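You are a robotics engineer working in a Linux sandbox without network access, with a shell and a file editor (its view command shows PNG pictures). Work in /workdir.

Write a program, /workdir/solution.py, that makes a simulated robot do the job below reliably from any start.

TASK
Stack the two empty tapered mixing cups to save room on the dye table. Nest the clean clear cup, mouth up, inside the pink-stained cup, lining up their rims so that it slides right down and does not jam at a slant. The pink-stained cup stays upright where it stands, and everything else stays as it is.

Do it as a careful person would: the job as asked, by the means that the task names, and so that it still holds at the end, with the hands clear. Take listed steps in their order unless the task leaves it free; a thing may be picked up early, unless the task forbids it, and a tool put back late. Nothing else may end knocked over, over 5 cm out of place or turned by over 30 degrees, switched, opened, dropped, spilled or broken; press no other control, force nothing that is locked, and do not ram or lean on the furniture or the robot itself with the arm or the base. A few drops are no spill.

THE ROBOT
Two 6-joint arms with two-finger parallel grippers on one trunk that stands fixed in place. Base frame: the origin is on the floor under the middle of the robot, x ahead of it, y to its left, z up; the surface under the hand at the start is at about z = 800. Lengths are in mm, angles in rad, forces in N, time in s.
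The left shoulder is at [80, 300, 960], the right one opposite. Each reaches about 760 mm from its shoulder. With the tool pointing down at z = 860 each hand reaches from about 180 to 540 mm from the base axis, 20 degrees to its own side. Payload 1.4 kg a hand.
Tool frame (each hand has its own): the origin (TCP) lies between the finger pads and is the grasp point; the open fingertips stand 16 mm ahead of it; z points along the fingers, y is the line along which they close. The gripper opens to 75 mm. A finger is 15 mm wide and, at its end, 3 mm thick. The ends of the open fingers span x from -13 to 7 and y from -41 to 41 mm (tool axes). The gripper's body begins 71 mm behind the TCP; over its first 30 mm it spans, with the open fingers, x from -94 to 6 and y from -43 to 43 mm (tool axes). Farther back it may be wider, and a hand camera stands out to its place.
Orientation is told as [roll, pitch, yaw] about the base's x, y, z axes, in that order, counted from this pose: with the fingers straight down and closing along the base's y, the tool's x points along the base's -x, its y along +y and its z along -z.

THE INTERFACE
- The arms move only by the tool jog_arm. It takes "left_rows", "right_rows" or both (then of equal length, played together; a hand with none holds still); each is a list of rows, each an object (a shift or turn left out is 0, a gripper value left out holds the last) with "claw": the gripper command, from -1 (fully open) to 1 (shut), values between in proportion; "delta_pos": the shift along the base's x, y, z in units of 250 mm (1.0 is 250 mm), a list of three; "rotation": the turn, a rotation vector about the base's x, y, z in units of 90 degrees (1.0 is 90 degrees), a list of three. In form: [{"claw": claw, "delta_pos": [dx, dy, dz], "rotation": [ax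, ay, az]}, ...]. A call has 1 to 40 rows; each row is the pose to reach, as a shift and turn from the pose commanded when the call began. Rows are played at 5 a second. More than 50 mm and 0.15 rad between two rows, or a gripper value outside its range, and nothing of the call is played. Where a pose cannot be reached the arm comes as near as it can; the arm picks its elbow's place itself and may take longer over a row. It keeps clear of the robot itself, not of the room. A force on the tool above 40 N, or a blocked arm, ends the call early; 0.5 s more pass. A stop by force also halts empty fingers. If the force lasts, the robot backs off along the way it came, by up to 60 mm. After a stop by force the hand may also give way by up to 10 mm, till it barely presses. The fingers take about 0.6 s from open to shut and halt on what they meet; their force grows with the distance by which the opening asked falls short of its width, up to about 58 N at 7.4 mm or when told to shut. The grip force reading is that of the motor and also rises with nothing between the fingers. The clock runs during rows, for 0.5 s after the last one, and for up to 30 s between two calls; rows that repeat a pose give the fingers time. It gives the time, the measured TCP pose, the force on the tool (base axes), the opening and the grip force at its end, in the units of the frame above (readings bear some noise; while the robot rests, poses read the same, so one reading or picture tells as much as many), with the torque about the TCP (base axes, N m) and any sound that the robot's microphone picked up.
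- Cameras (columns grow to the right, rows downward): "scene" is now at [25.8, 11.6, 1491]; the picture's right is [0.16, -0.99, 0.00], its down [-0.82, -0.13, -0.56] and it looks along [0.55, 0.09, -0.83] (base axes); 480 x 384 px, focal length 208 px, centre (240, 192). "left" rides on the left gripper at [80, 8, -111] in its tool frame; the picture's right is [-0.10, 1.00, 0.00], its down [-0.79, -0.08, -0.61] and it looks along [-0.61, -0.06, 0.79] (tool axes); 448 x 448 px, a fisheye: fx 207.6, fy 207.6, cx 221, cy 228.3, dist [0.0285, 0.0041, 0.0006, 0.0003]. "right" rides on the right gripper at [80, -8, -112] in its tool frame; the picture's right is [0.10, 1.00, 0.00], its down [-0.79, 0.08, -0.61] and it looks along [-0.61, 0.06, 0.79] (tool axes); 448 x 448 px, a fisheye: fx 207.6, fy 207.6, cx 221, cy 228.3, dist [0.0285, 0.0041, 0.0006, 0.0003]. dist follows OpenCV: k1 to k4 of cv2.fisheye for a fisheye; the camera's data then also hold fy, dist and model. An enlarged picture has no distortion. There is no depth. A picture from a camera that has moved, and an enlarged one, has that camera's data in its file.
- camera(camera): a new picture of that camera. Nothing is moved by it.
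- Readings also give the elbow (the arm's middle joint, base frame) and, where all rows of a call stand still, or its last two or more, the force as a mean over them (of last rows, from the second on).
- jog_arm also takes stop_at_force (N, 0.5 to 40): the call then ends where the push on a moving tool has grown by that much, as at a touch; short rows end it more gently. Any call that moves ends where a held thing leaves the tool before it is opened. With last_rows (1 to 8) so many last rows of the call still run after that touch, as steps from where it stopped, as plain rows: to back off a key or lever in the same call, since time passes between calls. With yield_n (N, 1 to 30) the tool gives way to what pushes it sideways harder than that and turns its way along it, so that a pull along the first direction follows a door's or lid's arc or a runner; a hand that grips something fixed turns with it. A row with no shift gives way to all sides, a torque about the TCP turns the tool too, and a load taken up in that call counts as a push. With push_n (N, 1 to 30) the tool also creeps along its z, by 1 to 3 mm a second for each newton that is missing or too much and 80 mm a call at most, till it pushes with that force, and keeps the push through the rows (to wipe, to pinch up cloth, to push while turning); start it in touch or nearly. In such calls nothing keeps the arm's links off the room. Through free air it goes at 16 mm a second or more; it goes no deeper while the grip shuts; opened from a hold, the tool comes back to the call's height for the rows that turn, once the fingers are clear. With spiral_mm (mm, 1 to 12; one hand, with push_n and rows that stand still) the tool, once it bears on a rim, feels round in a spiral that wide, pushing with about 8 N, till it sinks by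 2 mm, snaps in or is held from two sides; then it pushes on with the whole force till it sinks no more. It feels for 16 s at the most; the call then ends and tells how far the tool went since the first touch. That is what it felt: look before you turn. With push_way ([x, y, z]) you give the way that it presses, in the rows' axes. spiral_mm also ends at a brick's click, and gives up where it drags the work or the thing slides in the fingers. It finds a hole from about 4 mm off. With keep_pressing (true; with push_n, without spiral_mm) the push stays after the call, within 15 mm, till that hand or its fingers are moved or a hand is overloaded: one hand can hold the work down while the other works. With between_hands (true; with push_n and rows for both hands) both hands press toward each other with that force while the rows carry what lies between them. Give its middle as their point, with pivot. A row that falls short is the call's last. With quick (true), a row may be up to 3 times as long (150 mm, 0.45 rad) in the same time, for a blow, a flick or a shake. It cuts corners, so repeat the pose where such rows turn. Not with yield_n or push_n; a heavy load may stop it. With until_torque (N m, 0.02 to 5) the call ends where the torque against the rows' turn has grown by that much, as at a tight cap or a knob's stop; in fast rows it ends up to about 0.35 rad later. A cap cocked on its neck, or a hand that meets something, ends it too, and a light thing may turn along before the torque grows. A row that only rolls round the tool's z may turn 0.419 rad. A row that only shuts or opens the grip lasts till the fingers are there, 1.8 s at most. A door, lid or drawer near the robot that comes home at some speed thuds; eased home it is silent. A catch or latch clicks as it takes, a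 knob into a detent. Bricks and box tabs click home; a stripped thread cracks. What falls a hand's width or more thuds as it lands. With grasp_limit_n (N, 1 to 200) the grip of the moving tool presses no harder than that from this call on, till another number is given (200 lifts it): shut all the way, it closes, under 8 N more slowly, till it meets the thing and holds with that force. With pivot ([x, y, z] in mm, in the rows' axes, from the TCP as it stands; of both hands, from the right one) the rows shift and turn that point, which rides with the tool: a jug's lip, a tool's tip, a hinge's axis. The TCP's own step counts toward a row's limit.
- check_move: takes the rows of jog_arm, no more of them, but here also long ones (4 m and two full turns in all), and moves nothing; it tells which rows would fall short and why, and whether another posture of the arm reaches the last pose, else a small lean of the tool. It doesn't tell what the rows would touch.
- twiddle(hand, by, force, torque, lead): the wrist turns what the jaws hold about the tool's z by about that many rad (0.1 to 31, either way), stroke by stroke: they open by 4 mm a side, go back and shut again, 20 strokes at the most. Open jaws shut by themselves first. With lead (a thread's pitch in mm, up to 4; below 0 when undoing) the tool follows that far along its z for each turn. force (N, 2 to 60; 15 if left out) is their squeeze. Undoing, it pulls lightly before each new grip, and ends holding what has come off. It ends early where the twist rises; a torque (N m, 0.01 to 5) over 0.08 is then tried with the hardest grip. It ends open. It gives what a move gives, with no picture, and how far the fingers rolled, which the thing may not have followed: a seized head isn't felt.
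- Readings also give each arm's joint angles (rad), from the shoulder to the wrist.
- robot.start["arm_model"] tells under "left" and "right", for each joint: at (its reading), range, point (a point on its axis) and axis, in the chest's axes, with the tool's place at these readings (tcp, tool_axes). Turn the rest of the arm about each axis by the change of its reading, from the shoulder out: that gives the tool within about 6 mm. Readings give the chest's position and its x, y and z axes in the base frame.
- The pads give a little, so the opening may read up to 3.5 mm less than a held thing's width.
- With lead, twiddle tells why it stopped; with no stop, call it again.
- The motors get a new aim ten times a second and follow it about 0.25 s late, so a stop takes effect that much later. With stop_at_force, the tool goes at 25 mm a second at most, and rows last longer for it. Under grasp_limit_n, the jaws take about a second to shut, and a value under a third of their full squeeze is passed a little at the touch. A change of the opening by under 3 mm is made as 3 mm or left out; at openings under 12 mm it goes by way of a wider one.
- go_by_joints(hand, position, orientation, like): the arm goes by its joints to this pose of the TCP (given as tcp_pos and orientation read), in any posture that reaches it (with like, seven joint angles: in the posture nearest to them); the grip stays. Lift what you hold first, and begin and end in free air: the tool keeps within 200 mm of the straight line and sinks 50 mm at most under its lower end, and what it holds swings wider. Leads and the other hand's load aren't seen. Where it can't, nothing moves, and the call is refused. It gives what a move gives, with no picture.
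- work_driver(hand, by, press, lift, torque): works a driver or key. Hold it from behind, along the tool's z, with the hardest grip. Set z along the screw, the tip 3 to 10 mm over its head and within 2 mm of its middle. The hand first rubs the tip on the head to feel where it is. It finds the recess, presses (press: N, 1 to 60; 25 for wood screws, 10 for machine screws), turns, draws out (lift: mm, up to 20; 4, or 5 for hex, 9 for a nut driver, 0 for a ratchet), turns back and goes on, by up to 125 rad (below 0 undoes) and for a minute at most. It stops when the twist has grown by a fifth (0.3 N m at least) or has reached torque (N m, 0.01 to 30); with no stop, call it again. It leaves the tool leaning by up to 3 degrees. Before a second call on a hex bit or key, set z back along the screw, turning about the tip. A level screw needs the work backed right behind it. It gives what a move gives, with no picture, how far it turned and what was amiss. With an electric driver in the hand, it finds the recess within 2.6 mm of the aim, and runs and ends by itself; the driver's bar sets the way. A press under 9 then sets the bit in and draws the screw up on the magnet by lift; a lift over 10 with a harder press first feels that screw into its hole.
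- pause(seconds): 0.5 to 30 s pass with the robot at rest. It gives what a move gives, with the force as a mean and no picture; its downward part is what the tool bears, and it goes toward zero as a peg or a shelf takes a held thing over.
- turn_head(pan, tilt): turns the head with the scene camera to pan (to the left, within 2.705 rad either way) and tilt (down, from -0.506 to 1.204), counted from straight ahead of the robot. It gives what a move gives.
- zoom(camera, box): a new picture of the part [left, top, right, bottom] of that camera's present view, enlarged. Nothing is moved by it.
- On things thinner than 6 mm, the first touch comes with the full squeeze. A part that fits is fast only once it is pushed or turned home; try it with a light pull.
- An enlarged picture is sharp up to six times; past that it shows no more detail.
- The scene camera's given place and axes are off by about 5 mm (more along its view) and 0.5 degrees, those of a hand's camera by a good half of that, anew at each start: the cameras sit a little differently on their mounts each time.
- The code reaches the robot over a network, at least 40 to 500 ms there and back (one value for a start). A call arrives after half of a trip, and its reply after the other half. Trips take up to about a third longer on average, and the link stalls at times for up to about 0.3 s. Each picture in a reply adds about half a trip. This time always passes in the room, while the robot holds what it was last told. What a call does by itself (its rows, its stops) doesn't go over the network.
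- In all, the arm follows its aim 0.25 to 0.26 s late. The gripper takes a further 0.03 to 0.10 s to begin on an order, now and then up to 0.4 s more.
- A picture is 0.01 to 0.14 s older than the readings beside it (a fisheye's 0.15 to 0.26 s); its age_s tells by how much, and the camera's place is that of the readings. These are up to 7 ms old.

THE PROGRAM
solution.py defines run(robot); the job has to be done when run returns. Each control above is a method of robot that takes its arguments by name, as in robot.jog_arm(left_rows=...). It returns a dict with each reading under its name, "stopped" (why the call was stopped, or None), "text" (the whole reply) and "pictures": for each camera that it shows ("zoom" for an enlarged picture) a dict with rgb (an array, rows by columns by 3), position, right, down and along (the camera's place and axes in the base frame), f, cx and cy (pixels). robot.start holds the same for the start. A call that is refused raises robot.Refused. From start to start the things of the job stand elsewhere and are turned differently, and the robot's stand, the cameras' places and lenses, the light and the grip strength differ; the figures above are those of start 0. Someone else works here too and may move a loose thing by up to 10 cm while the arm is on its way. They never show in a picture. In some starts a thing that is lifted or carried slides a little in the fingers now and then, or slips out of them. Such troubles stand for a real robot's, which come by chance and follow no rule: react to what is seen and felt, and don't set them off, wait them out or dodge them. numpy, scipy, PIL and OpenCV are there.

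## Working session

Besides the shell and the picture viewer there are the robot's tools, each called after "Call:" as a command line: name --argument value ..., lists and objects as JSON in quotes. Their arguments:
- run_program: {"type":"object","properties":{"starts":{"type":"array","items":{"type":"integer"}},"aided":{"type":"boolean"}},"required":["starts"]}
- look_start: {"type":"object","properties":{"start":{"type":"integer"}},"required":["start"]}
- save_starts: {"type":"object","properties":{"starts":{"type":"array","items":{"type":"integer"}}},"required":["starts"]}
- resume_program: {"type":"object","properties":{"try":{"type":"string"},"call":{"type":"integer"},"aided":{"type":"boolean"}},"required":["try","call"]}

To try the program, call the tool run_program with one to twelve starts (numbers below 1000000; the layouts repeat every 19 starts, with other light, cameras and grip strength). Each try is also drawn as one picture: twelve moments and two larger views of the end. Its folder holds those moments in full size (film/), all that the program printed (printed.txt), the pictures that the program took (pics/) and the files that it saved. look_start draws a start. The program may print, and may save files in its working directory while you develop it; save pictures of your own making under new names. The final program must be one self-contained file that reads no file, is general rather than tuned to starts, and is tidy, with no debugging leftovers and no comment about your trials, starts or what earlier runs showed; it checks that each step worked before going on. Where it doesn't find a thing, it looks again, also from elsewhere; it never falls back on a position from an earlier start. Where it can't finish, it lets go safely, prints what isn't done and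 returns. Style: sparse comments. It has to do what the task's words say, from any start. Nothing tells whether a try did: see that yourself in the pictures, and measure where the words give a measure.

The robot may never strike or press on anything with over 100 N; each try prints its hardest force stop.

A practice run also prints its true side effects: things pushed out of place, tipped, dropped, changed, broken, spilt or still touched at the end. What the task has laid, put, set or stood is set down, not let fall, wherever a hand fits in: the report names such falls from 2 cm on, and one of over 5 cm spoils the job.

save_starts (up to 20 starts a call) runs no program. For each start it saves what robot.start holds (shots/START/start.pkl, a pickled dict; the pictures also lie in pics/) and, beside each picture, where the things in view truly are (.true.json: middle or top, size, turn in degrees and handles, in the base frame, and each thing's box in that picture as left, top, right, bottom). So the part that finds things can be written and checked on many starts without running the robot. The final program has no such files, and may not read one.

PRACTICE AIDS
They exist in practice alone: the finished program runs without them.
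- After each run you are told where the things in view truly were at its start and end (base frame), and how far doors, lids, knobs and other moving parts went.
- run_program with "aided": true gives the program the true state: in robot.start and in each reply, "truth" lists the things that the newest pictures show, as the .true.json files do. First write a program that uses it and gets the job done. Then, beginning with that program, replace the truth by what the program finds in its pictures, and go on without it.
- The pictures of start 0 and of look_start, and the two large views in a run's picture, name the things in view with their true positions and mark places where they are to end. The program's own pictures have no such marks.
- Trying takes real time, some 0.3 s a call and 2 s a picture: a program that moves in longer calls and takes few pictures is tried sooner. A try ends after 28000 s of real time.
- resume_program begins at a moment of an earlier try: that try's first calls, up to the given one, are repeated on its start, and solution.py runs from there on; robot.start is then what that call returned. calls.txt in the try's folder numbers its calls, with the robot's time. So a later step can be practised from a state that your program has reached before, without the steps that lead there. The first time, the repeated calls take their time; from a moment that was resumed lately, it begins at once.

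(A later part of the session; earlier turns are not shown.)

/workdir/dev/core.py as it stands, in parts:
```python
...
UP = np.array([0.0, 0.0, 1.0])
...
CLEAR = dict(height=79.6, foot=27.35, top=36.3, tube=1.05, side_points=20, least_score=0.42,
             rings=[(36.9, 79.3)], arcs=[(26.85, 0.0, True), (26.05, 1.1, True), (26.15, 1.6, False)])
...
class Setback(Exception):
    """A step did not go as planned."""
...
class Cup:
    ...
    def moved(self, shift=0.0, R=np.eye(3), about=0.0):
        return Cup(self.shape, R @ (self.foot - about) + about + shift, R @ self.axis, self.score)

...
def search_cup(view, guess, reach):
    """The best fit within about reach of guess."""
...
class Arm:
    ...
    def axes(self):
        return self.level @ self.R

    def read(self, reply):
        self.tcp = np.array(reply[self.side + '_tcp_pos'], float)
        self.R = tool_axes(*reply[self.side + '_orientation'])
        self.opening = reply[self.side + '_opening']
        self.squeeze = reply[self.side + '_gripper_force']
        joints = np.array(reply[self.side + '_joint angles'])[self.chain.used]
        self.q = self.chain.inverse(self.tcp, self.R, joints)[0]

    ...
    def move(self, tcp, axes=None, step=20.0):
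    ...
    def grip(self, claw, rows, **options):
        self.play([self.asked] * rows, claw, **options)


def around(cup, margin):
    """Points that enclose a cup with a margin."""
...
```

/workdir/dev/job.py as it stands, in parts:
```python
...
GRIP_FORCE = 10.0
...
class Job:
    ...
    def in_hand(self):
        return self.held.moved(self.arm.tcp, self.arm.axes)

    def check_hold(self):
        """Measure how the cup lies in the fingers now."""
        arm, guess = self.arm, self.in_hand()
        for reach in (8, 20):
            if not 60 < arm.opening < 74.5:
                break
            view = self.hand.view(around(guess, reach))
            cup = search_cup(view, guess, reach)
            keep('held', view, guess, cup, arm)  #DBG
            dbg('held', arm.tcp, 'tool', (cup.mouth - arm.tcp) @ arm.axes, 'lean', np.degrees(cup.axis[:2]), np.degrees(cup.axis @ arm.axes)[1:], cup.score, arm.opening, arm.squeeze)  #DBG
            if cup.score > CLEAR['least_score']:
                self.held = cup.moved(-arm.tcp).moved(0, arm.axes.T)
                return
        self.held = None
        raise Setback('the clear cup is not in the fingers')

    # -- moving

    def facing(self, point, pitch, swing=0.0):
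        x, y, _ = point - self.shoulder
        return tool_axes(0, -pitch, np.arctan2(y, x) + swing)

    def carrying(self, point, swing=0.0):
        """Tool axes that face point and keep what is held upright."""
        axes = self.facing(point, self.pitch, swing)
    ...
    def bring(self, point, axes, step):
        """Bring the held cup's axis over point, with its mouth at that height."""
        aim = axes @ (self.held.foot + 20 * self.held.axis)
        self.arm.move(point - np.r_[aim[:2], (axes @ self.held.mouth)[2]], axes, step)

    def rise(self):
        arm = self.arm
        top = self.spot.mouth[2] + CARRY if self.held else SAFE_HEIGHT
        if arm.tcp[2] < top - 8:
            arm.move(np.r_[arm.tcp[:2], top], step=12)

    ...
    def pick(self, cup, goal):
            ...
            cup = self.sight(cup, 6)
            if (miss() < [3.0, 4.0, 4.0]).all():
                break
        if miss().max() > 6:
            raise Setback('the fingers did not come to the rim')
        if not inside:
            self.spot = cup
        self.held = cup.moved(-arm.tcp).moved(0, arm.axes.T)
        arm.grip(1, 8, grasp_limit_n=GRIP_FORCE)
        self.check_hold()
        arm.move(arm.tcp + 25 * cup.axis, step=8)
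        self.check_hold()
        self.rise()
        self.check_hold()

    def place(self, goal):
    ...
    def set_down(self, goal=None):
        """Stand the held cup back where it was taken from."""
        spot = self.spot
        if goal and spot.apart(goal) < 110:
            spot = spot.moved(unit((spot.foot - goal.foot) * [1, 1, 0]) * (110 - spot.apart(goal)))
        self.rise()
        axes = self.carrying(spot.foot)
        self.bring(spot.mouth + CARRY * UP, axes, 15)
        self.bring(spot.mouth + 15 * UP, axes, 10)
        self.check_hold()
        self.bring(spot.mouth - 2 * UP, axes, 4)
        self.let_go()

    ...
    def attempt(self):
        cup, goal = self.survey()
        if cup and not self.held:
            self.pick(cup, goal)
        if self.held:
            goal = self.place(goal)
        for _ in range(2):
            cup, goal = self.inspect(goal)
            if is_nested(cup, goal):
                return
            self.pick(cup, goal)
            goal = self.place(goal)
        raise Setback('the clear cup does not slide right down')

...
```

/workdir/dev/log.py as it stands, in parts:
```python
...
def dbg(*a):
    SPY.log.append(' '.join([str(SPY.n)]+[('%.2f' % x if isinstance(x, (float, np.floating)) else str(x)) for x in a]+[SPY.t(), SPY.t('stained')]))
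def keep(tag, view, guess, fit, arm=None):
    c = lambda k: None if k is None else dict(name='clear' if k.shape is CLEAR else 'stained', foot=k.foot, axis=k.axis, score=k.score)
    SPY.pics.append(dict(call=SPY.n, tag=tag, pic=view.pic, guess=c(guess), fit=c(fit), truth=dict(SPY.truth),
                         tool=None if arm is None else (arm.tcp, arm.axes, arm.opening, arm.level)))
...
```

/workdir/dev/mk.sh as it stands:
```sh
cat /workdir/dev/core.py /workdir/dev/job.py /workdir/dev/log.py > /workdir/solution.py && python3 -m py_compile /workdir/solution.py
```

View /workdir/runs/017_start44/film.png

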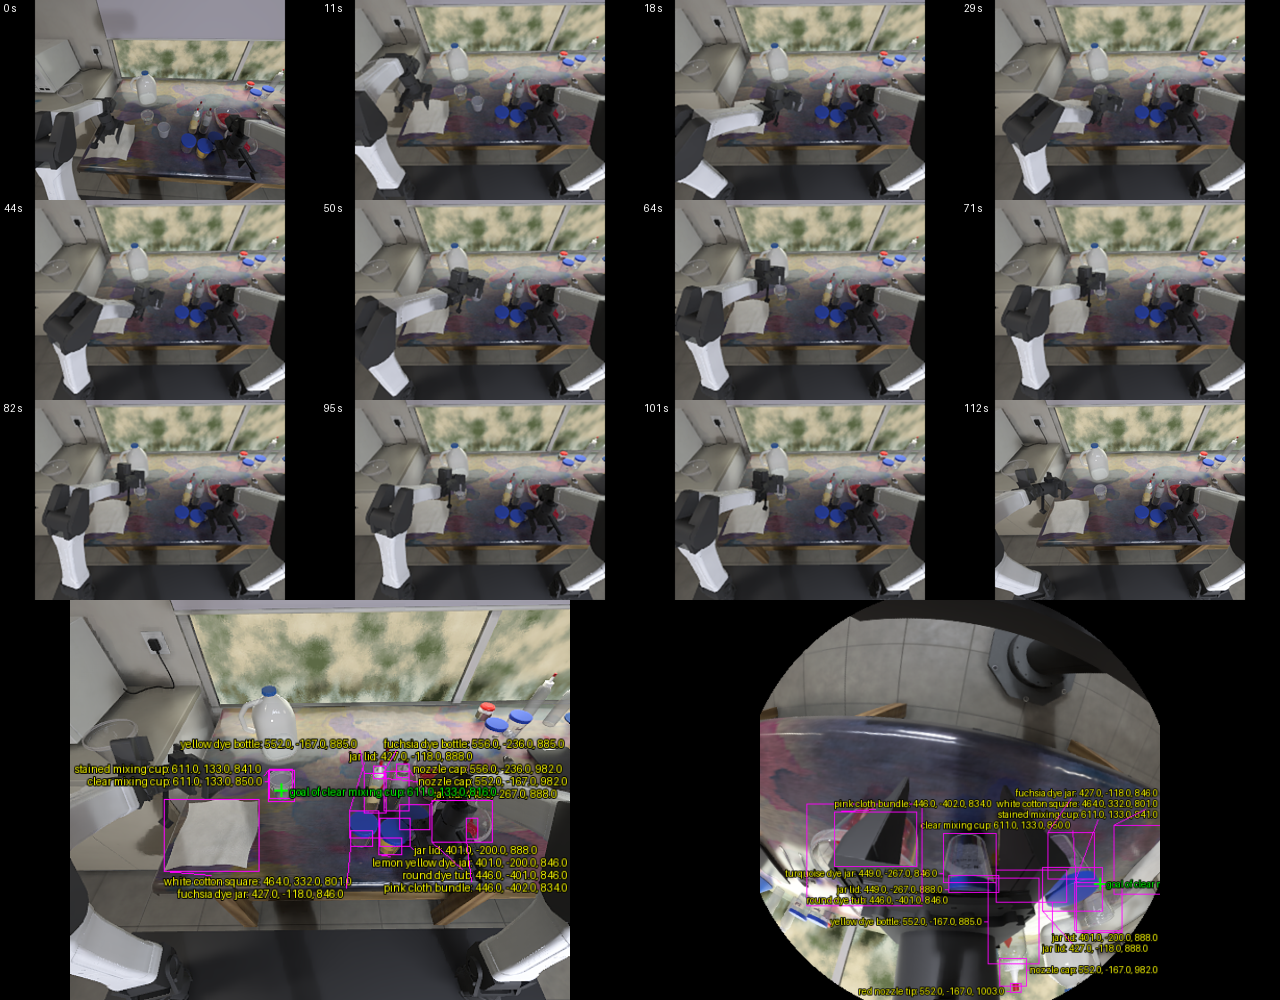

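```bash
cd /workdir; cat runs/017_start44/calls.txt | cut -c1-60 | paste - - ; for s in 017_start31 016_start30 014_start30; do echo $s; grep held runs/$s/log.txt | sed 's/held \[[^]]*\]//; s/lean \[[^]]*\]//' | cut -c1-60; done
```

```text
1 1.4 s turn_head	2 1.9 s camera
3 2.7 s zoom	4 4.1 s zoom
5 5.8 s zoom	6 11.0 s jog_arm
7 17.8 s jog_arm	8 18.2 s zoom
9 19.1 s zoom	10 24.4 s jog_arm
11 24.9 s zoom	12 29.5 s jog_arm
13 30.0 s zoom	14 34.5 s jog_arm
15 34.9 s zoom	16 38.9 s jog_arm
17 39.3 s zoom	18 43.7 s jog_arm
19 44.2 s zoom	20 49.7 s jog_arm
21 50.2 s zoom	22 56.2 s jog_arm
23 56.7 s zoom	24 58.5 s zoom
25 63.7 s jog_arm	26 64.2 s zoom
27 65.8 s zoom	28 70.9 s jog_arm
29 71.4 s zoom	30 73.2 s zoom
31 76.7 s jog_arm	32 77.1 s zoom
33 78.7 s zoom	34 82.5 s jog_arm
35 82.9 s zoom	36 84.8 s zoom
37 89.6 s jog_arm	38 90.2 s zoom
39 91.6 s zoom	40 94.8 s jog_arm
41 98.5 s jog_arm	42 101.3 s jog_arm
43 101.8 s zoom	44 103.5 s zoom
45 107.2 s jog_arm	46 111.4 s jog_arm
017_start31
17  tool [-5.   0.1  8.3]  [ -0.  -24.9] 0.68 70.40 6.30  
19  tool [-5.   0.1  8.4]  [  0.  -24.8] 0.67 70.40 6.10  
21  tool [-4.8  0.2  8. ]  [  0.1 -25.1] 0.62 70.40 5.50  
23  tool [-7.5 -0.5  8.2]  [ -3.6 -24.5] 0.60 68.70 10.10  
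26  tool [-7.5 -0.5  8. ]  [ -3.7 -24.6] 0.60 68.70 9.60  
29  tool [-7.6 -0.3  8.2]  [ -3.5 -24.6] 0.61 68.70 10.00  
32  tool [-7.5 -0.3  8.2]  [ -3.4 -24.6] 0.64 68.70 9.60  
016_start30
17  tool [-5.4 -0.1  5.3]  [ -0.4 -25.4] 0.62 71.30 8.60 [c 
19  tool [-5.3 -0.   5.1]  [ -0.4 -25.5] 0.63 71.30 8.40 [c 
21  tool [-5.4 -0.2  5.1]  [ -0.5 -25.5] 0.59 71.30 8.40 [c 
23  tool [-4.3  0.   2.5]  [ -1.3 -27.4] 0.58 70.10 8.30 [c 
26  tool [-4.   0.3  2. ]  [ -0.9 -27.4] 0.59 70.10 8.90 [c 
29  tool [-4.   0.5  2.1]  [ -0.7 -27.5] 0.59 70.10 8.40 [c 
32  tool [-3.9  0.5  2.2]  [ -0.8 -27.4] 0.61 70.10 8.60 [c 
35  tool [-3.9  0.4  2.1]  [ -0.9 -27.5] 0.60 70.10 8.70 [c 
38  tool [-4.   0.4  2.1]  [ -0.9 -27.4] 0.63 70.10 8.60 [c 
41  tool [-3.9  0.5  2.2]  [ -0.9 -27.4] 0.64 70.10 8.10 [c 
014_start30
17  tool [-7.9  0.1  5.2]  [ -0.3 -25.5] 0.65 70.60 6.60 [c 
19  tool [-7.9  0.2  5.2]  [ -0.2 -25.6] 0.66 70.60 7.00 [c 
21  tool [-8.   0.   5.3]  [ -0.4 -25.5] 0.60 70.60 6.80 [c 
23  tool [-9.  -0.2  5.8]  [  0.8 -25.1] 0.61 69.40 7.20 [c 
26  tool [-8.9 -0.1  5.7]  [  0.9 -25.3] 0.64 69.40 7.30 [c 
29  tool [-8.9 -0.   5.7]  [  0.9 -25.4] 0.64 69.40 7.40 [c 
32  tool [-8.9 -0.1  5.8]  [  0.8 -25.3] 0.63 69.40 7.30 [c 
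35  tool [-8.8 -0.1  5.7]  [  0.9 -25.3] 0.62 69.40 7.40 [c 
38  tool [-8.9 -0.1  5.8]  [  0.9 -25.2] 0.63 69.40 7.00 [c 
41  tool [-9.  -0.1  5.9]  [  0.9 -25.1] 0.65 69.40 7.10 [c 
```

```bash
cd /workdir; python3 - <<'EOF'
j=open('dev/job.py').read()
old=j[j.index("    def check_hold(self):"):j.index("    # -- moving")]
new='''    def feel_hold(self):
        if not 20 < self.arm.opening < 74.5:
            self.held = None
            raise Setback('the clear cup is not in the fingers')

    def check_hold(self):
        """Measure how the cup lies in the fingers now."""
        self.feel_hold()
        arm, guess = self.arm, self.in_hand()
        for reach in (8, 20):
            view = self.hand.view(around(guess, reach))
            cup = search_cup(view, guess, reach)
            keep('held', view, guess, cup, arm)  #DBG
            dbg('held', arm.tcp, 'tool', (cup.mouth - arm.tcp) @ arm.axes, 'lean', np.degrees(cup.axis[:2]), np.degrees(cup.axis @ arm.axes)[1:], cup.score, arm.opening, arm.squeeze)  #DBG
            if cup.score > CLEAR['least_score']:
                self.held = cup.moved(-arm.tcp).moved(0, arm.axes.T)
                return
        raise Setback('the clear cup does not show in the fingers')

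'''
j=j.replace(old,new)
j=j.replace("""        arm.grip(1, 8, grasp_limit_n=GRIP_FORCE)
        self.check_hold()
        arm.move(arm.tcp + 25 * cup.axis, step=8)
        self.check_hold()
        self.rise()
        self.check_hold()
""","""        arm.grip(1, 8, grasp_limit_n=GRIP_FORCE)
        self.feel_hold()
        arm.move(arm.tcp + 25 * cup.axis, step=8)
        self.check_hold()
        self.rise()
        self.feel_hold()
""")
j=j.replace("""        self.bring(spot.mouth + 15 * UP, axes, 10)
        self.check_hold()
""","""        self.bring(spot.mouth + 15 * UP, axes, 10)
""")
j=j.replace("""        if self.held:
            self.check_hold()
        else:""","""        if self.held:
            self.arm.grip(1, 4)
            self.feel_hold()
        else:""")
open('dev/job.py','w').write(j)
EOF
sh dev/mk.sh
```

```text
(no output)
```

Call:
run_program --starts '[48,49,50,52,53,55,56,57,58,59,62,63]' --aided true

```text
start 48: the program ran to its end; ended at 83 s after 38 calls; force stops 0; side effects: none; picture: runs/018_start48/film.png
truly, at the start (base frame, mm): clear mixing cup middle [500.0, -62.0, 840.0], turned 172.0 degrees; stained mixing cup middle [622.0, 96.0, 841.0], turned -72.0 degrees; jar lid middle [401.0, -250.0, 888.0], turned -90.0 degrees; white cotton square middle [464.0, 282.0, 801.0], its own corners [[330.0, 403.0, 802.0], [338.0, 166.0, 801.0], [581.0, 169.0, 801.0], [574.0, 406.0, 802.0]], 100% lying open; lemon yellow dye jar middle [401.0, -250.0, 846.0], turned -90.0 degrees; jar lid middle [449.0, -317.0, 888.0], turned -90.0 degrees; turquoise dye jar middle [449.0, -317.0, 846.0], turned -90.0 degrees; jar lid middle [427.0, -168.0, 888.0], turned -90.0 degrees; fuchsia dye jar middle [427.0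, -168.0, 846.0], turned -90.0 degrees; round dye tub middle [446.0, -451.0, 846.0], turned -80.0 degrees; pink cloth bundle middle [446.0, -452.0, 834.0]; fuchsia dye bottle middle [556.0, -286.0, 885.0], turned -90.0 degrees; yellow dye bottle middle [552.0, -217.0, 885.0], turned -90.0 degrees; nozzle cap middle [556.0, -286.0, 982.0], turned -90.0 degrees; nozzle cap middle [552.0, -217.0, 982.0], turned -90.0 degrees; red nozzle tip middle [552.0, -217.0, 1003.0], turned -90.0 degrees
truly, at the end (base frame, mm): clear mixing cup middle [620.0, 96.0, 849.0], turned -170.0 degrees; stained mixing cup middle [620.0, 96.0, 841.0], turned -69.0 degrees; jar lid middle [401.0, -250.0, 888.0], turned -90.0 degrees; lemon yellow dye jar middle [401.0, -250.0, 846.0], turned -90.0 degrees; jar lid middle [449.0, -317.0, 888.0], turned -90.0 degrees; turquoise dye jar middle [449.0, -317.0, 846.0], turned -90.0 degrees; white cotton square middle [464.0, 282.0, 801.0], its own corners [[330.0, 403.0, 802.0], [338.0, 166.0, 801.0], [581.0, 169.0, 801.0], [574.0, 406.0, 802.0]], 100% lying open; jar lid middle [427.0, -168.0, 888.0], turned -90.0 degrees; fuchsia dye jar middle [427.0, -168.0, 846.0], turned -90.0 degrees; round dye tub middle [446.0, -451.0, 846.0], turned -80.0 degrees; pink cloth bundle middle [446.0, -452.0, 834.0]; fuchsia dye bottle middle [556.0, -286.0, 885.0], turned -90.0 degrees; yellow dye bottle middle [552.0, -217.0, 885.0], turned -90.0 degrees; nozzle cap middle [556.0, -286.0, 982.0], turned -90.0 degrees; nozzle cap middle [552.0, -217.0, 982.0], turned -90.0 degrees; red nozzle tip middle [552.0, -217.0, 1003.0], turned -90.0 degrees
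The clear cup is nested in the pink-stained cup.

start 49: the program ran to its end; ended at 86 s after 38 calls; force stops 0; side effects: none; picture: runs/018_start49/film.png
truly, at the start (base frame, mm): clear mixing cup middle [452.0, -99.0, 840.0], turned -11.0 degrees; stained mixing cup middle [599.0, 36.0, 841.0], turned 73.0 degrees; jar lid middle [351.0, -300.0, 888.0], turned -90.0 degrees; lemon yellow dye jar middle [351.0, -300.0, 846.0], turned -90.0 degrees; jar lid middle [399.0, -367.0, 888.0], turned -90.0 degrees; white cotton square middle [414.0, 232.0, 801.0], its own corners [[280.0, 353.0, 802.0], [288.0, 116.0, 801.0], [531.0, 119.0, 801.0], [524.0, 356.0, 802.0]], 100% lying open; turquoise dye jar middle [399.0, -367.0, 846.0], turned -90.0 degrees; round dye tub middle [396.0, -501.0, 846.0], turned -80.0 degrees; pink cloth bundle middle [396.0, -502.0, 834.0]; jar lid middle [377.0, -218.0, 888.0], turned -90.0 degrees; fuchsia dye jar middle [377.0, -218.0, 846.0], turned -90.0 degrees; fuchsia dye bottle middle [506.0, -336.0, 885.0], turned -90.0 degrees; nozzle cap middle [506.0, -336.0, 982.0], turned -90.0 degrees; yellow dye bottle middle [502.0, -267.0, 885.0], turned -90.0 degrees; nozzle cap middle [502.0, -267.0, 982.0], turned -90.0 degrees; red nozzle tip middle [502.0, -267.0, 1003.0], turned -90.0 degrees
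truly, at the end (base frame, mm): clear mixing cup middle [598.0, 36.0, 849.0], turned 9.0 degrees; stained mixing cup middle [598.0, 36.0, 841.0], turned 75.0 degrees; jar lid middle [351.0, -300.0, 888.0], turned -90.0 degrees; lemon yellow dye jar middle [351.0, -300.0, 846.0], turned -90.0 degrees; jar lid middle [399.0, -367.0, 888.0], turned -90.0 degrees; turquoise dye jar middle [399.0, -367.0, 846.0], turned -90.0 degrees; round dye tub middle [396.0, -501.0, 846.0], turned -80.0 degrees; pink cloth bundle middle [396.0, -502.0, 834.0]; jar lid middle [377.0, -218.0, 888.0], turned -90.0 degrees; fuchsia dye jar middle [377.0, -218.0, 846.0], turned -90.0 degrees; white cotton square middle [414.0, 232.0, 801.0], its own corners [[280.0, 353.0, 802.0], [288.0, 116.0, 801.0], [531.0, 119.0, 801.0], [524.0, 356.0, 802.0]], 100% lying open; fuchsia dye bottle middle [506.0, -336.0, 885.0], turned -90.0 degrees; nozzle cap middle [506.0, -336.0, 982.0], turned -90.0 degrees; yellow dye bottle middle [502.0, -267.0, 885.0], turned -90.0 degrees; nozzle cap middle [502.0, -267.0, 982.0], turned -90.0 degrees; red nozzle tip middle [502.0, -267.0, 1003.0], turned -90.0 degrees
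The clear cup is nested in the pink-stained cup.

start 50: the program ran to its end; ended at 81 s after 38 calls; force stops 0; side effects: none; picture: runs/018_start50/film.png
truly, at the start (base frame, mm): clear mixing cup middle [640.0, -21.0, 840.0], turned 90.0 degrees; stained mixing cup middle [717.0, 127.0, 841.0], turned -98.0 degrees; jar lid middle [499.0, -267.0, 888.0], turned -90.0 degrees; turquoise dye jar middle [499.0, -267.0, 846.0], turned -90.0 degrees; jar lid middle [451.0, -200.0, 888.0], turned -90.0 degrees; lemon yellow dye jar middle [451.0, -200.0, 846.0], turned -90.0 degrees; round dye tub middle [496.0, -401.0, 846.0], turned -80.0 degrees; pink cloth bundle middle [496.0, -402.0, 834.0]; white cotton square middle [514.0, 332.0, 801.0], its own corners [[380.0, 453.0, 802.0], [388.0, 216.0, 801.0], [631.0, 219.0, 801.0], [624.0, 456.0, 802.0]], 100% lying open; jar lid middle [477.0, -118.0, 888.0], turned -90.0 degrees; fuchsia dye jar middle [477.0, -118.0, 846.0], turned -90.0 degrees; fuchsia dye bottle middle [606.0, -236.0, 885.0], turned -90.0 degrees; nozzle cap middle [606.0, -236.0, 982.0], turned -90.0 degrees; yellow dye bottle middle [602.0, -167.0, 885.0], turned -90.0 degrees; nozzle cap middle [602.0, -167.0, 982.0], turned -90.0 degrees; red nozzle tip middle [602.0, -167.0, 1003.0], turned -90.0 degrees
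truly, at the end (base frame, mm): clear mixing cup middle [717.0, 127.0, 848.0], turned 95.0 degrees; stained mixing cup middle [717.0, 127.0, 841.0], turned -98.0 degrees; jar lid middle [499.0, -267.0, 888.0], turned -90.0 degrees; turquoise dye jar middle [499.0, -267.0, 846.0], turned -90.0 degrees; jar lid middle [451.0, -200.0, 888.0], turned -90.0 degrees; lemon yellow dye jar middle [451.0, -200.0, 846.0], turned -90.0 degrees; round dye tub middle [496.0, -401.0, 846.0], turned -80.0 degrees; pink cloth bundle middle [496.0, -402.0, 834.0]; white cotton square middle [514.0, 332.0, 801.0], its own corners [[380.0, 453.0, 802.0], [388.0, 216.0, 801.0], [631.0, 219.0, 801.0], [624.0, 456.0, 802.0]], 100% lying open; jar lid middle [477.0, -118.0, 888.0], turned -90.0 degrees; fuchsia dye jar middle [477.0, -118.0, 846.0], turned -90.0 degrees; fuchsia dye bottle middle [606.0, -236.0, 885.0], turned -90.0 degrees; nozzle cap middle [606.0, -236.0, 982.0], turned -90.0 degrees; yellow dye bottle middle [602.0, -167.0, 885.0], turned -90.0 degrees; nozzle cap middle [602.0, -167.0, 982.0], turned -90.0 degrees; red nozzle tip middle [602.0, -167.0, 1003.0], turned -90.0 degrees
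The clear cup is nested in the pink-stained cup.

start 52: the program ran to its end; ended at 92 s after 40 calls; force stops 0; side effects: none; picture: runs/018_start52/film.png
truly, at the start (base frame, mm): clear mixing cup middle [571.0, -151.0, 840.0], turned -109.0 degrees; stained mixing cup middle [640.0, -49.0, 841.0], turned -86.0 degrees; jar lid middle [401.0, -300.0, 888.0], turned -90.0 degrees; lemon yellow dye jar middle [401.0, -300.0, 846.0], turned -90.0 degrees; white cotton square middle [464.0, 232.0, 801.0], its own corners [[330.0, 353.0, 802.0], [338.0, 116.0, 801.0], [581.0, 119.0, 801.0], [574.0, 356.0, 802.0]], 100% lying open; jar lid middle [427.0, -218.0, 888.0], turned -90.0 degrees; fuchsia dye jar middle [427.0, -218.0, 846.0], turned -90.0 degrees; turquoise dye jar middle [449.0, -367.0, 846.0], turned -90.0 degrees; yellow dye bottle middle [552.0, -267.0, 885.0], turned -90.0 degrees; round dye tub middle [446.0, -501.0, 846.0], turned -80.0 degrees; pink cloth bundle middle [446.0, -502.0, 834.0]; fuchsia dye bottle middle [556.0, -336.0, 885.0], turned -90.0 degrees; nozzle cap middle [552.0, -267.0, 982.0], turned -90.0 degrees; nozzle cap middle [556.0, -336.0, 982.0], turned -90.0 degrees; turquoise dye bottle middle [610.0, -295.0, 885.0], turned -90.0 degrees; nozzle cap middle [610.0, -295.0, 982.0], turned -90.0 degrees
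truly, at the end (base frame, mm): clear mixing cup middle [640.0, -49.0, 848.0], turned -100.0 degrees; stained mixing cup middle [640.0, -49.0, 841.0], turned -86.0 degrees; jar lid middle [401.0, -300.0, 888.0], turned -90.0 degrees; lemon yellow dye jar middle [401.0, -300.0, 846.0], turned -90.0 degrees; jar lid middle [427.0, -218.0, 888.0], turned -90.0 degrees; fuchsia dye jar middle [427.0, -218.0, 846.0], turned -90.0 degrees; turquoise dye jar middle [449.0, -367.0, 846.0], turned -90.0 degrees; white cotton square middle [464.0, 232.0, 801.0], its own corners [[330.0, 353.0, 802.0], [338.0, 116.0, 801.0], [581.0, 119.0, 801.0], [574.0, 356.0, 802.0]], 100% lying open; yellow dye bottle middle [552.0, -267.0, 885.0], turned -90.0 degrees; round dye tub middle [446.0, -501.0, 846.0], turned -80.0 degrees; pink cloth bundle middle [446.0, -502.0, 834.0]; fuchsia dye bottle middle [556.0, -336.0, 885.0], turned -90.0 degrees; nozzle cap middle [552.0, -267.0, 982.0], turned -90.0 degrees; nozzle cap middle [556.0, -336.0, 982.0], turned -90.0 degrees; turquoise dye bottle middle [610.0, -295.0, 885.0], turned -90.0 degrees; nozzle cap middle [610.0, -295.0, 982.0], turned -90.0 degrees
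The clear cup is nested in the pink-stained cup.

start 53: the program ran to its end; ended at 102 s after 43 calls; force stops 0; side effects: none; picture: runs/018_start53/film.png
truly, at the start (base frame, mm): clear mixing cup middle [516.0, -110.0, 840.0], turned 162.0 degrees; stained mixing cup middle [581.0, 15.0, 841.0], turned -160.0 degrees; jar lid middle [351.0, -300.0, 888.0], turned -90.0 degrees; lemon yellow dye jar middle [351.0, -300.0, 846.0], turned -90.0 degrees; jar lid middle [399.0, -367.0, 888.0], turned -90.0 degrees; white cotton square middle [414.0, 232.0, 801.0], its own corners [[280.0, 353.0, 802.0], [288.0, 116.0, 801.0], [531.0, 119.0, 801.0], [524.0, 356.0, 802.0]], 100% lying open; turquoise dye jar middle [399.0, -367.0, 846.0], turned -90.0 degrees; round dye tub middle [396.0, -501.0, 846.0], turned -80.0 degrees; pink cloth bundle middle [396.0, -502.0, 834.0]; jar lid middle [377.0, -218.0, 888.0], turned -90.0 degrees; fuchsia dye jar middle [377.0, -218.0, 846.0], turned -90.0 degrees; fuchsia dye bottle middle [506.0, -336.0, 885.0], turned -90.0 degrees; nozzle cap middle [506.0, -336.0, 982.0], turned -90.0 degrees; yellow dye bottle middle [502.0, -267.0, 885.0], turned -90.0 degrees; nozzle cap middle [502.0, -267.0, 982.0], turned -90.0 degrees; red nozzle tip middle [502.0, -267.0, 1003.0], turned -90.0 degrees
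truly, at the end (base frame, mm): clear mixing cup middle [580.0, 15.0, 849.0], turned -172.0 degrees; stained mixing cup middle [580.0, 15.0, 841.0], turned -159.0 degrees; jar lid middle [351.0, -300.0, 888.0], turned -90.0 degrees; lemon yellow dye jar middle [351.0, -300.0, 846.0], turned -90.0 degrees; jar lid middle [399.0, -367.0, 888.0], turned -90.0 degrees; turquoise dye jar middle [399.0, -367.0, 846.0], turned -90.0 degrees; round dye tub middle [396.0, -501.0, 846.0], turned -80.0 degrees; pink cloth bundle middle [396.0, -502.0, 834.0]; jar lid middle [377.0, -218.0, 888.0], turned -90.0 degrees; fuchsia dye jar middle [377.0, -218.0, 846.0], turned -90.0 degrees; white cotton square middle [414.0, 232.0, 801.0], its own corners [[280.0, 353.0, 802.0], [288.0, 116.0, 801.0], [531.0, 119.0, 801.0], [524.0, 356.0, 802.0]], 100% lying open; fuchsia dye bottle middle [506.0, -336.0, 885.0], turned -90.0 degrees; nozzle cap middle [506.0, -336.0, 982.0], turned -90.0 degrees; yellow dye bottle middle [502.0, -267.0, 885.0], turned -90.0 degrees; nozzle cap middle [502.0, -267.0, 982.0], turned -90.0 degrees; red nozzle tip middle [502.0, -267.0, 1003.0], turned -90.0 degrees
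The clear cup is nested in the pink-stained cup.

start 55: the simulator could not run this start; take another

start 56: the program ran to its end; ended at 78 s after 38 calls; force stops 0; side effects: none; picture: runs/018_start56/film.png
truly, at the start (base frame, mm): clear mixing cup middle [468.0, -103.0, 840.0], turned 130.0 degrees; stained mixing cup middle [624.0, 3.0, 841.0], turned 56.0 degrees; jar lid middle [401.0, -300.0, 888.0], turned -90.0 degrees; lemon yellow dye jar middle [401.0, -300.0, 846.0], turned -90.0 degrees; white cotton square middle [464.0, 232.0, 801.0], its own corners [[330.0, 353.0, 802.0], [338.0, 116.0, 801.0], [581.0, 119.0, 801.0], [574.0, 356.0, 802.0]], 100% lying open; jar lid middle [427.0, -218.0, 888.0], turned -90.0 degrees; fuchsia dye jar middle [427.0, -218.0, 846.0], turned -90.0 degrees; jar lid middle [449.0, -367.0, 888.0], turned -90.0 degrees; turquoise dye jar middle [449.0, -367.0, 846.0], turned -90.0 degrees; yellow dye bottle middle [552.0, -267.0, 885.0], turned -90.0 degrees; round dye tub middle [446.0, -501.0, 846.0], turned -80.0 degrees; pink cloth bundle middle [446.0, -502.0, 834.0]; fuchsia dye bottle middle [556.0, -336.0, 885.0], turned -90.0 degrees; nozzle cap middle [552.0, -267.0, 982.0], turned -90.0 degrees; nozzle cap middle [556.0, -336.0, 982.0], turned -90.0 degrees; turquoise dye bottle middle [610.0, -295.0, 885.0], turned -90.0 degrees
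truly, at the end (base frame, mm): clear mixing cup middle [624.0, 3.0, 849.0], turned 141.0 degrees; stained mixing cup middle [624.0, 3.0, 841.0], turned 56.0 degrees; jar lid middle [401.0, -300.0, 888.0], turned -90.0 degrees; lemon yellow dye jar middle [401.0, -300.0, 846.0], turned -90.0 degrees; jar lid middle [427.0, -218.0, 888.0], turned -90.0 degrees; fuchsia dye jar middle [427.0, -218.0, 846.0], turned -90.0 degrees; jar lid middle [449.0, -367.0, 888.0], turned -90.0 degrees; turquoise dye jar middle [449.0, -367.0, 846.0], turned -90.0 degrees; white cotton square middle [464.0, 232.0, 801.0], its own corners [[330.0, 353.0, 802.0], [338.0, 116.0, 801.0], [581.0, 119.0, 801.0], [574.0, 356.0, 802.0]], 100% lying open; yellow dye bottle middle [552.0, -267.0, 885.0], turned -90.0 degrees; round dye tub middle [446.0, -501.0, 846.0], turned -80.0 degrees; pink cloth bundle middle [446.0, -502.0, 834.0]; fuchsia dye bottle middle [556.0, -336.0, 885.0], turned -90.0 degrees; nozzle cap middle [552.0, -267.0, 982.0], turned -90.0 degrees; nozzle cap middle [556.0, -336.0, 982.0], turned -90.0 degrees; turquoise dye bottle middle [610.0, -295.0, 885.0], turned -90.0 degrees
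The clear cup is nested in the pink-stained cup.

start 57: the program ran to its end; ended at 78 s after 38 calls; force stops 0; side effects: none; picture: runs/018_start57/film.png
truly, at the start (base frame, mm): clear mixing cup middle [587.0, -89.0, 840.0], turned -42.0 degrees; stained mixing cup middle [652.0, 102.0, 841.0], turned 152.0 degrees; jar lid middle [401.0, -250.0, 888.0], turned -90.0 degrees; white cotton square middle [464.0, 282.0, 801.0], its own corners [[330.0, 403.0, 802.0], [338.0, 166.0, 801.0], [581.0, 169.0, 801.0], [574.0, 406.0, 802.0]], 100% lying open; lemon yellow dye jar middle [401.0, -250.0, 846.0], turned -90.0 degrees; jar lid middle [449.0, -317.0, 888.0], turned -90.0 degrees; turquoise dye jar middle [449.0, -317.0, 846.0], turned -90.0 degrees; jar lid middle [427.0, -168.0, 888.0], turned -90.0 degrees; fuchsia dye jar middle [427.0, -168.0, 846.0], turned -90.0 degrees; round dye tub middle [446.0, -451.0, 846.0], turned -80.0 degrees; pink cloth bundle middle [446.0, -452.0, 834.0]; fuchsia dye bottle middle [556.0, -286.0, 885.0], turned -90.0 degrees; yellow dye bottle middle [552.0, -217.0, 885.0], turned -90.0 degrees; nozzle cap middle [556.0, -286.0, 982.0], turned -90.0 degrees; nozzle cap middle [552.0, -217.0, 982.0], turned -90.0 degrees; turquoise dye bottle middle [610.0, -245.0, 885.0], turned -90.0 degrees
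truly, at the end (base frame, mm): clear mixing cup middle [652.0, 102.0, 848.0], turned -27.0 degrees; stained mixing cup middle [652.0, 102.0, 841.0], turned 152.0 degrees; jar lid middle [401.0, -250.0, 888.0], turned -90.0 degrees; lemon yellow dye jar middle [401.0, -250.0, 846.0], turned -90.0 degrees; jar lid middle [449.0, -317.0, 888.0], turned -90.0 degrees; turquoise dye jar middle [449.0, -317.0, 846.0], turned -90.0 degrees; jar lid middle [427.0, -168.0, 888.0], turned -90.0 degrees; white cotton square middle [464.0, 282.0, 801.0], its own corners [[330.0, 403.0, 802.0], [338.0, 166.0, 801.0], [581.0, 169.0, 801.0], [574.0, 406.0, 802.0]], 100% lying open; fuchsia dye jar middle [427.0, -168.0, 846.0], turned -90.0 degrees; round dye tub middle [446.0, -451.0, 846.0], turned -80.0 degrees; pink cloth bundle middle [446.0, -452.0, 834.0]; fuchsia dye bottle middle [556.0, -286.0, 885.0], turned -90.0 degrees; yellow dye bottle middle [552.0, -217.0, 885.0], turned -90.0 degrees; nozzle cap middle [556.0, -286.0, 982.0], turned -90.0 degrees; nozzle cap middle [552.0, -217.0, 982.0], turned -90.0 degrees; turquoise dye bottle middle [610.0, -245.0, 885.0], turned -90.0 degrees
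The clear cup is nested in the pink-stained cup.

start 58: the program ran to its end; ended at 81 s after 38 calls; force stops 0; side effects: none; picture: runs/018_start58/film.png
truly, at the start (base frame, mm): clear mixing cup middle [535.0, -111.0, 840.0], turned -117.0 degrees; stained mixing cup middle [617.0, 25.0, 841.0], turned -145.0 degrees; white cotton square middle [464.0, 282.0, 801.0], its own corners [[330.0, 403.0, 802.0], [338.0, 166.0, 801.0], [581.0, 169.0, 801.0], [574.0, 406.0, 802.0]], 100% lying open; jar lid middle [401.0, -250.0, 888.0], turned -90.0 degrees; lemon yellow dye jar middle [401.0, -250.0, 846.0], turned -90.0 degrees; jar lid middle [449.0, -317.0, 888.0], turned -90.0 degrees; turquoise dye jar middle [449.0, -317.0, 846.0], turned -90.0 degrees; jar lid middle [427.0, -168.0, 888.0], turned -90.0 degrees; fuchsia dye jar middle [427.0, -168.0, 846.0], turned -90.0 degrees; round dye tub middle [446.0, -451.0, 846.0], turned -80.0 degrees; pink cloth bundle middle [446.0, -452.0, 834.0]; fuchsia dye bottle middle [556.0, -286.0, 885.0], turned -90.0 degrees; yellow dye bottle middle [552.0, -217.0, 885.0], turned -90.0 degrees; nozzle cap middle [556.0, -286.0, 982.0], turned -90.0 degrees; nozzle cap middle [552.0, -217.0, 982.0], turned -90.0 degrees; turquoise dye bottle middle [610.0, -245.0, 885.0], turned -90.0 degrees
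truly, at the end (base frame, mm): clear mixing cup middle [617.0, 27.0, 849.0], turned -99.0 degrees; stained mixing cup middle [617.0, 26.0, 841.0], turned -145.0 degrees; jar lid middle [401.0, -250.0, 888.0], turned -90.0 degrees; lemon yellow dye jar middle [401.0, -250.0, 846.0], turned -90.0 degrees; jar lid middle [449.0, -317.0, 888.0], turned -90.0 degrees; turquoise dye jar middle [449.0, -317.0, 846.0], turned -90.0 degrees; white cotton square middle [464.0, 282.0, 801.0], its own corners [[330.0, 403.0, 802.0], [338.0, 166.0, 801.0], [581.0, 169.0, 801.0], [574.0, 406.0, 802.0]], 100% lying open; jar lid middle [427.0, -168.0, 888.0], turned -90.0 degrees; fuchsia dye jar middle [427.0, -168.0, 846.0], turned -90.0 degrees; round dye tub middle [446.0, -451.0, 846.0], turned -80.0 degrees; pink cloth bundle middle [446.0, -452.0, 834.0]; fuchsia dye bottle middle [556.0, -286.0, 885.0], turned -90.0 degrees; yellow dye bottle middle [552.0, -217.0, 885.0], turned -90.0 degrees; nozzle cap middle [556.0, -286.0, 982.0], turned -90.0 degrees; nozzle cap middle [552.0, -217.0, 982.0], turned -90.0 degrees; turquoise dye bottle middle [610.0, -245.0, 885.0], turned -90.0 degrees
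The clear cup is nested in the pink-stained cup.

start 59: the program ran to its end; ended at 73 s after 38 calls; force stops 0; side effects: none; picture: runs/018_start59/film.png
truly, at the start (base frame, mm): clear mixing cup middle [570.0, -144.0, 840.0], turned -173.0 degrees; stained mixing cup middle [598.0, -18.0, 841.0], turned -92.0 degrees; jar lid middle [401.0, -300.0, 888.0], turned -90.0 degrees; lemon yellow dye jar middle [401.0, -300.0, 846.0], turned -90.0 degrees; white cotton square middle [464.0, 232.0, 801.0], its own corners [[330.0, 353.0, 802.0], [338.0, 116.0, 801.0], [581.0, 119.0, 801.0], [574.0, 356.0, 802.0]], 100% lying open; jar lid middle [427.0, -218.0, 888.0], turned -90.0 degrees; fuchsia dye jar middle [427.0, -218.0, 846.0], turned -90.0 degrees; turquoise dye jar middle [449.0, -367.0, 846.0], turned -90.0 degrees; yellow dye bottle middle [552.0, -267.0, 885.0], turned -90.0 degrees; round dye tub middle [446.0, -501.0, 846.0], turned -80.0 degrees; pink cloth bundle middle [446.0, -502.0, 834.0]; fuchsia dye bottle middle [556.0, -336.0, 885.0], turned -90.0 degrees; nozzle cap middle [552.0, -267.0, 982.0], turned -90.0 degrees; nozzle cap middle [556.0, -336.0, 982.0], turned -90.0 degrees; turquoise dye bottle middle [610.0, -295.0, 885.0], turned -90.0 degrees; nozzle cap middle [610.0, -295.0, 982.0], turned -90.0 degrees
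truly, at the end (base frame, mm): clear mixing cup middle [598.0, -17.0, 849.0], turned -164.0 degrees; stained mixing cup middle [597.0, -17.0, 841.0], turned -94.0 degrees; jar lid middle [401.0, -300.0, 888.0], turned -90.0 degrees; lemon yellow dye jar middle [401.0, -300.0, 846.0], turned -90.0 degrees; jar lid middle [427.0, -218.0, 888.0], turned -90.0 degrees; fuchsia dye jar middle [427.0, -218.0, 846.0], turned -90.0 degrees; turquoise dye jar middle [449.0, -367.0, 846.0], turned -90.0 degrees; white cotton square middle [464.0, 232.0, 801.0], its own corners [[330.0, 353.0, 802.0], [338.0, 116.0, 801.0], [581.0, 119.0, 801.0], [574.0, 356.0, 802.0]], 100% lying open; yellow dye bottle middle [552.0, -267.0, 885.0], turned -90.0 degrees; round dye tub middle [446.0, -501.0, 846.0], turned -80.0 degrees; pink cloth bundle middle [446.0, -502.0, 834.0]; fuchsia dye bottle middle [556.0, -336.0, 885.0], turned -90.0 degrees; nozzle cap middle [552.0, -267.0, 982.0], turned -90.0 degrees; nozzle cap middle [556.0, -336.0, 982.0], turned -90.0 degrees; turquoise dye bottle middle [610.0, -295.0, 885.0], turned -90.0 degrees; nozzle cap middle [610.0, -295.0, 982.0], turned -90.0 degrees
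The clear cup is nested in the pink-stained cup.

start 62: the program ran to its end; ended at 75 s after 38 calls; force stops 0; side effects: none; picture: runs/018_start62/film.png
truly, at the start (base frame, mm): clear mixing cup middle [526.0, -10.0, 840.0], turned -26.0 degrees; stained mixing cup middle [648.0, 51.0, 841.0], turned 53.0 degrees; jar lid middle [499.0, -267.0, 888.0], turned -90.0 degrees; turquoise dye jar middle [499.0, -267.0, 846.0], turned -90.0 degrees; jar lid middle [451.0, -200.0, 888.0], turned -90.0 degrees; lemon yellow dye jar middle [451.0, -200.0, 846.0], turned -90.0 degrees; white cotton square middle [514.0, 332.0, 801.0], its own corners [[380.0, 453.0, 802.0], [388.0, 216.0, 801.0], [631.0, 219.0, 801.0], [624.0, 456.0, 802.0]], 100% lying open; round dye tub middle [496.0, -401.0, 846.0], turned -80.0 degrees; pink cloth bundle middle [496.0, -402.0, 834.0]; jar lid middle [477.0, -118.0, 888.0], turned -90.0 degrees; fuchsia dye jar middle [477.0, -118.0, 846.0], turned -90.0 degrees; fuchsia dye bottle middle [606.0, -236.0, 885.0], turned -90.0 degrees; nozzle cap middle [606.0, -236.0, 982.0], turned -90.0 degrees; yellow dye bottle middle [602.0, -167.0, 885.0], turned -90.0 degrees; nozzle cap middle [602.0, -167.0, 982.0], turned -90.0 degrees; red nozzle tip middle [602.0, -167.0, 1003.0], turned -90.0 degrees
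truly, at the end (base frame, mm): clear mixing cup middle [648.0, 51.0, 849.0], turned -3.0 degrees; stained mixing cup middle [648.0, 51.0, 841.0], turned 53.0 degrees; jar lid middle [499.0, -267.0, 888.0], turned -90.0 degrees; turquoise dye jar middle [499.0, -267.0, 846.0], turned -90.0 degrees; jar lid middle [451.0, -200.0, 888.0], turned -90.0 degrees; lemon yellow dye jar middle [451.0, -200.0, 846.0], turned -90.0 degrees; round dye tub middle [496.0, -401.0, 846.0], turned -80.0 degrees; pink cloth bundle middle [496.0, -402.0, 834.0]; white cotton square middle [514.0, 332.0, 801.0], its own corners [[380.0, 453.0, 802.0], [388.0, 216.0, 801.0], [631.0, 219.0, 801.0], [624.0, 456.0, 802.0]], 100% lying open; jar lid middle [477.0, -118.0, 888.0], turned -90.0 degrees; fuchsia dye jar middle [477.0, -118.0, 846.0], turned -90.0 degrees; fuchsia dye bottle middle [606.0, -236.0, 885.0], turned -90.0 degrees; nozzle cap middle [606.0, -236.0, 982.0], turned -90.0 degrees; yellow dye bottle middle [602.0, -167.0, 885.0], turned -90.0 degrees; nozzle cap middle [602.0, -167.0, 982.0], turned -90.0 degrees; red nozzle tip middle [602.0, -167.0, 1003.0], turned -90.0 degrees
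The clear cup is nested in the pink-stained cup.

start 63: the program ran to its end; ended at 82 s after 38 calls; force stops 0; side effects: none; picture: runs/018_start63/film.png
truly, at the start (base frame, mm): clear mixing cup middle [515.0, 19.0, 840.0], turned -5.0 degrees; stained mixing cup middle [611.0, 133.0, 841.0], turned -29.0 degrees; white cotton square middle [464.0, 332.0, 801.0], its own corners [[330.0, 453.0, 802.0], [338.0, 216.0, 801.0], [581.0, 219.0, 801.0], [574.0, 456.0, 802.0]], 100% lying open; jar lid middle [401.0, -200.0, 888.0], turned -90.0 degrees; lemon yellow dye jar middle [401.0, -200.0, 846.0], turned -90.0 degrees; jar lid middle [449.0, -267.0, 888.0], turned -90.0 degrees; turquoise dye jar middle [449.0, -267.0, 846.0], turned -90.0 degrees; round dye tub middle [446.0, -401.0, 846.0], turned -80.0 degrees; pink cloth bundle middle [446.0, -402.0, 834.0]; jar lid middle [427.0, -118.0, 888.0], turned -90.0 degrees; fuchsia dye jar middle [427.0, -118.0, 846.0], turned -90.0 degrees; fuchsia dye bottle middle [556.0, -236.0, 885.0], turned -90.0 degrees; nozzle cap middle [556.0, -236.0, 982.0], turned -90.0 degrees; yellow dye bottle middle [552.0, -167.0, 885.0], turned -90.0 degrees; nozzle cap middle [552.0, -167.0, 982.0], turned -90.0 degrees; red nozzle tip middle [552.0, -167.0, 1003.0], turned -90.0 degrees
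truly, at the end (base frame, mm): clear mixing cup middle [611.0, 133.0, 849.0], turned 5.0 degrees; stained mixing cup middle [611.0, 133.0, 841.0], turned -29.0 degrees; jar lid middle [401.0, -200.0, 888.0], turned -90.0 degrees; lemon yellow dye jar middle [401.0, -200.0, 846.0], turned -90.0 degrees; jar lid middle [449.0, -267.0, 888.0], turned -90.0 degrees; turquoise dye jar middle [449.0, -267.0, 846.0], turned -90.0 degrees; round dye tub middle [446.0, -401.0, 846.0], turned -80.0 degrees; pink cloth bundle middle [446.0, -402.0, 834.0]; white cotton square middle [464.0, 332.0, 801.0], its own corners [[330.0, 453.0, 802.0], [338.0, 216.0, 801.0], [581.0, 219.0, 801.0], [574.0, 456.0, 802.0]], 100% lying open; jar lid middle [427.0, -118.0, 888.0], turned -90.0 degrees; fuchsia dye jar middle [427.0, -118.0, 846.0], turned -90.0 degrees; fuchsia dye bottle middle [556.0, -236.0, 885.0], turned -90.0 degrees; nozzle cap middle [556.0, -236.0, 982.0], turned -90.0 degrees; yellow dye bottle middle [552.0, -167.0, 885.0], turned -90.0 degrees; nozzle cap middle [552.0, -167.0, 982.0], turned -90.0 degrees; red nozzle tip middle [552.0, -167.0, 1003.0], turned -90.0 degrees
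The clear cup is nested in the pink-stained cup.
```

```bash
cd /workdir; python3 dev/sum.py 018; cat runs/018_start53/log.txt | cut -c1-190 | head -14
```

```text
start48 grip [-3.3  0.1  6.1] drift 0.4 0.2 min 0.52 0.53 0.54 head ['0.71', '0.78'] gap 6.80 [-0.8 -1.8 20.7]  [-1. , 0.1, 5.9], [-1.5, -0.4], 0.67
start49 grip [-1.4 -0.3  5.3] drift 0.4 0.3 min 0.63 0.61 0.66 head ['0.72', '0.79'] gap 5.92 [-0.5 -0.5 18.8]  [-1.1, 0.5, 6.6], [-0.3, -0. ], 0.74
start50 grip [-4.7 -0.4  8.9] drift 0.2 0.2 min 0.63 0.6 0.7 head ['0.74', '0.79'] gap 5.28 [-0.2 0.6 18.8]  [-0.6, 0.2, 4.8], [-1.2, 0.4], 0.84
start52 grip [-3.6 -0.3  5.6] drift 0.3 0.2 min 0.53 0.6 0.64 head ['0.76', '0.74'] gap 6.17 [ 0.3 1.6 20.2]  [-1.1, 0.4, 4.9], [-0.5, 0.3], 0.68
start53 grip [-5.4  0.1  5.3] drift 0.4 0.3 min 0.62 0.57 0.63 head ['0.72', '0.75'] gap 5.15 [-0.1 -1. 21.1]  [-0.6, 0.1, 6.2], [ 0.2, -0.8], 0.82
start56 grip [-2.3 -0.2  6.2] drift 0.2 0.2 min 0.55 0.48 0.53 head ['0.70', '0.76'] gap 6.73 [ 1.3 -0.5 19.7]  [-1.3, 0.8, 6.1], [-1.8, -0.1], 0.74
start57 grip [-4.3  0.   5.3] drift 0.3 0.2 min 0.64 0.6 0.66 head ['0.75', '0.75'] gap 5.98 [-0.4 -1.1 21.1]  [-0.7, 0.2, 4.5], [-0.3, 0.2], 0.8
start58 grip [-4.5  0.3  6.9] drift 1.8 1.2 min 0.61 0.64 0.69 head ['0.77', '0.73'] gap 4.52 [ 1.1 2.4 20.1]  [-1.2, 1.5, 6.5], [-0.3, 0.7], 0.85
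start59 grip [-3.8  0.1  5.1] drift 2.0 1.5 min 0.47 0.54 0.61 head ['0.77', '0.72'] gap 6.46 [ 0.7 3. 22.6]  [0.3, 0. , 5.7], [ 0.2, -0. ], 0.74
start62 grip [-3.4  0.2  4.4] drift 3.1 2.0 min 0.57 0.59 0.62 head ['0.74', '0.80'] gap 4.56 [ 1. 0.3 19.7]  [0.2, 0.7, 5.8], [-0.2, 0. ], 0.76
start63 grip [-3.5 -0.1  6.2] drift 0.4 0.4 min 0.67 0.62 0.72 head ['0.69', '0.78'] gap 5.35 [-0.3 0.7 19.1]  [-0.9, 0.9, 5.9], [-0.7, 0.5], 0.82
4 cand [576.   13.4 790.2] 0.66 stained 0.72 clear 0.52 [c [516, -110, 840] t0] [s [581, 15, 841] t0]
5 cand [ 503.7 -110.2  797.2] 0.80 stained 0.26 clear 0.75 [c [516, -110, 840] t0] [s [581, 15, 841] t0]
5 pitch 64.00 [ 0.7 -0.7 -0. ] [c [516, -110, 840] t0] [s [581, 15, 841] t0]
8 calib 0.92 [-2.7  0.1 -3.6] [c [516, -110, 840] t0] [s [581, 15, 841] t0]
9 sight clear mouth [ 517.3 -113.7  879.3] off [12.6 -3.   2.5] lean [0.7 1.2] tool [21.5  4.7 81.1] 0.64 [c [516, -110, 840] t0] [s [581, 15, 841] t0]
11 sight clear mouth [ 519.9 -112.8  878.7] off [ 2.6 -0.4  0.3] lean [ 0.6 -0.7] tool [-28.6   1.3  42.3] 0.61 [c [516, -110, 840] t0] [s [581, 15, 841] t0]
13 sight clear mouth [ 519.6 -113.   879.4] off [-0.3 -0.2  0.6] lean [ 0.6 -0.7] tool [-15.6  -1.3  23.6] 0.60 [c [516, -110, 840] t0] [s [581, 15, 841] t0]
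15 sight clear mouth [ 521.7 -118.3  879.9] off [ 2.1 -5.3  0.5] lean [ 0.7 -0.3] tool [-6.8 -1.6  8.9] 0.57 [c [521, -113, 840] t0] [s [581, 15, 841] t0]
17 sight clear mouth [ 522.8 -118.   880.4] off [1.1 0.2 0.4] lean [ 0.7 -0.5] tool [-5.7  1.3  5.6] 0.57 [c [521, -113, 840] t0] [s [581, 15, 841] t0]
20 held [ 516.  -113.7  900.3] tool [-5.4  0.1  5.3] lean [ 0.9 -0.1] [  0.3 -25.6] 0.65 70.70 7.40 [c [520, -114, 862] t0] [s [581, 15, 841] t0]
23 held [567.9  17.7 984.8] tool [-5.5 -0.1  5.3] lean [0.1 0. ] [  0.1 -25.5] 0.63 70.70 7.00 [c [571, 15, 948] t0] [s [581, 15, 841] t0]
24 sight stained mouth [583.6  14.8 881.8] off [8.9 1.9 7.3] lean [ 0.6 -0.4] tool [85.4  4.9 59.7] 0.68 [c [571, 15, 948] t0] [s [581, 15, 841] t0]
26 held [579.3  19.  970.8] tool [-5.5  0.2  5.3] lean [-0.   0.3] [  0.3 -25.6] 0.63 70.70 7.00 [c [583, 17, 935] t0] [s [581, 15, 841] t0]
27 sight stained mouth [583.8  13.8 881.3] off [-0.3 -1.  -0.5] lean [ 0.4 -0.5] tool [77.4 -2.5 45.3] 0.69 [c [583, 17, 935] t1] [s [581, 15, 841] t0]
```

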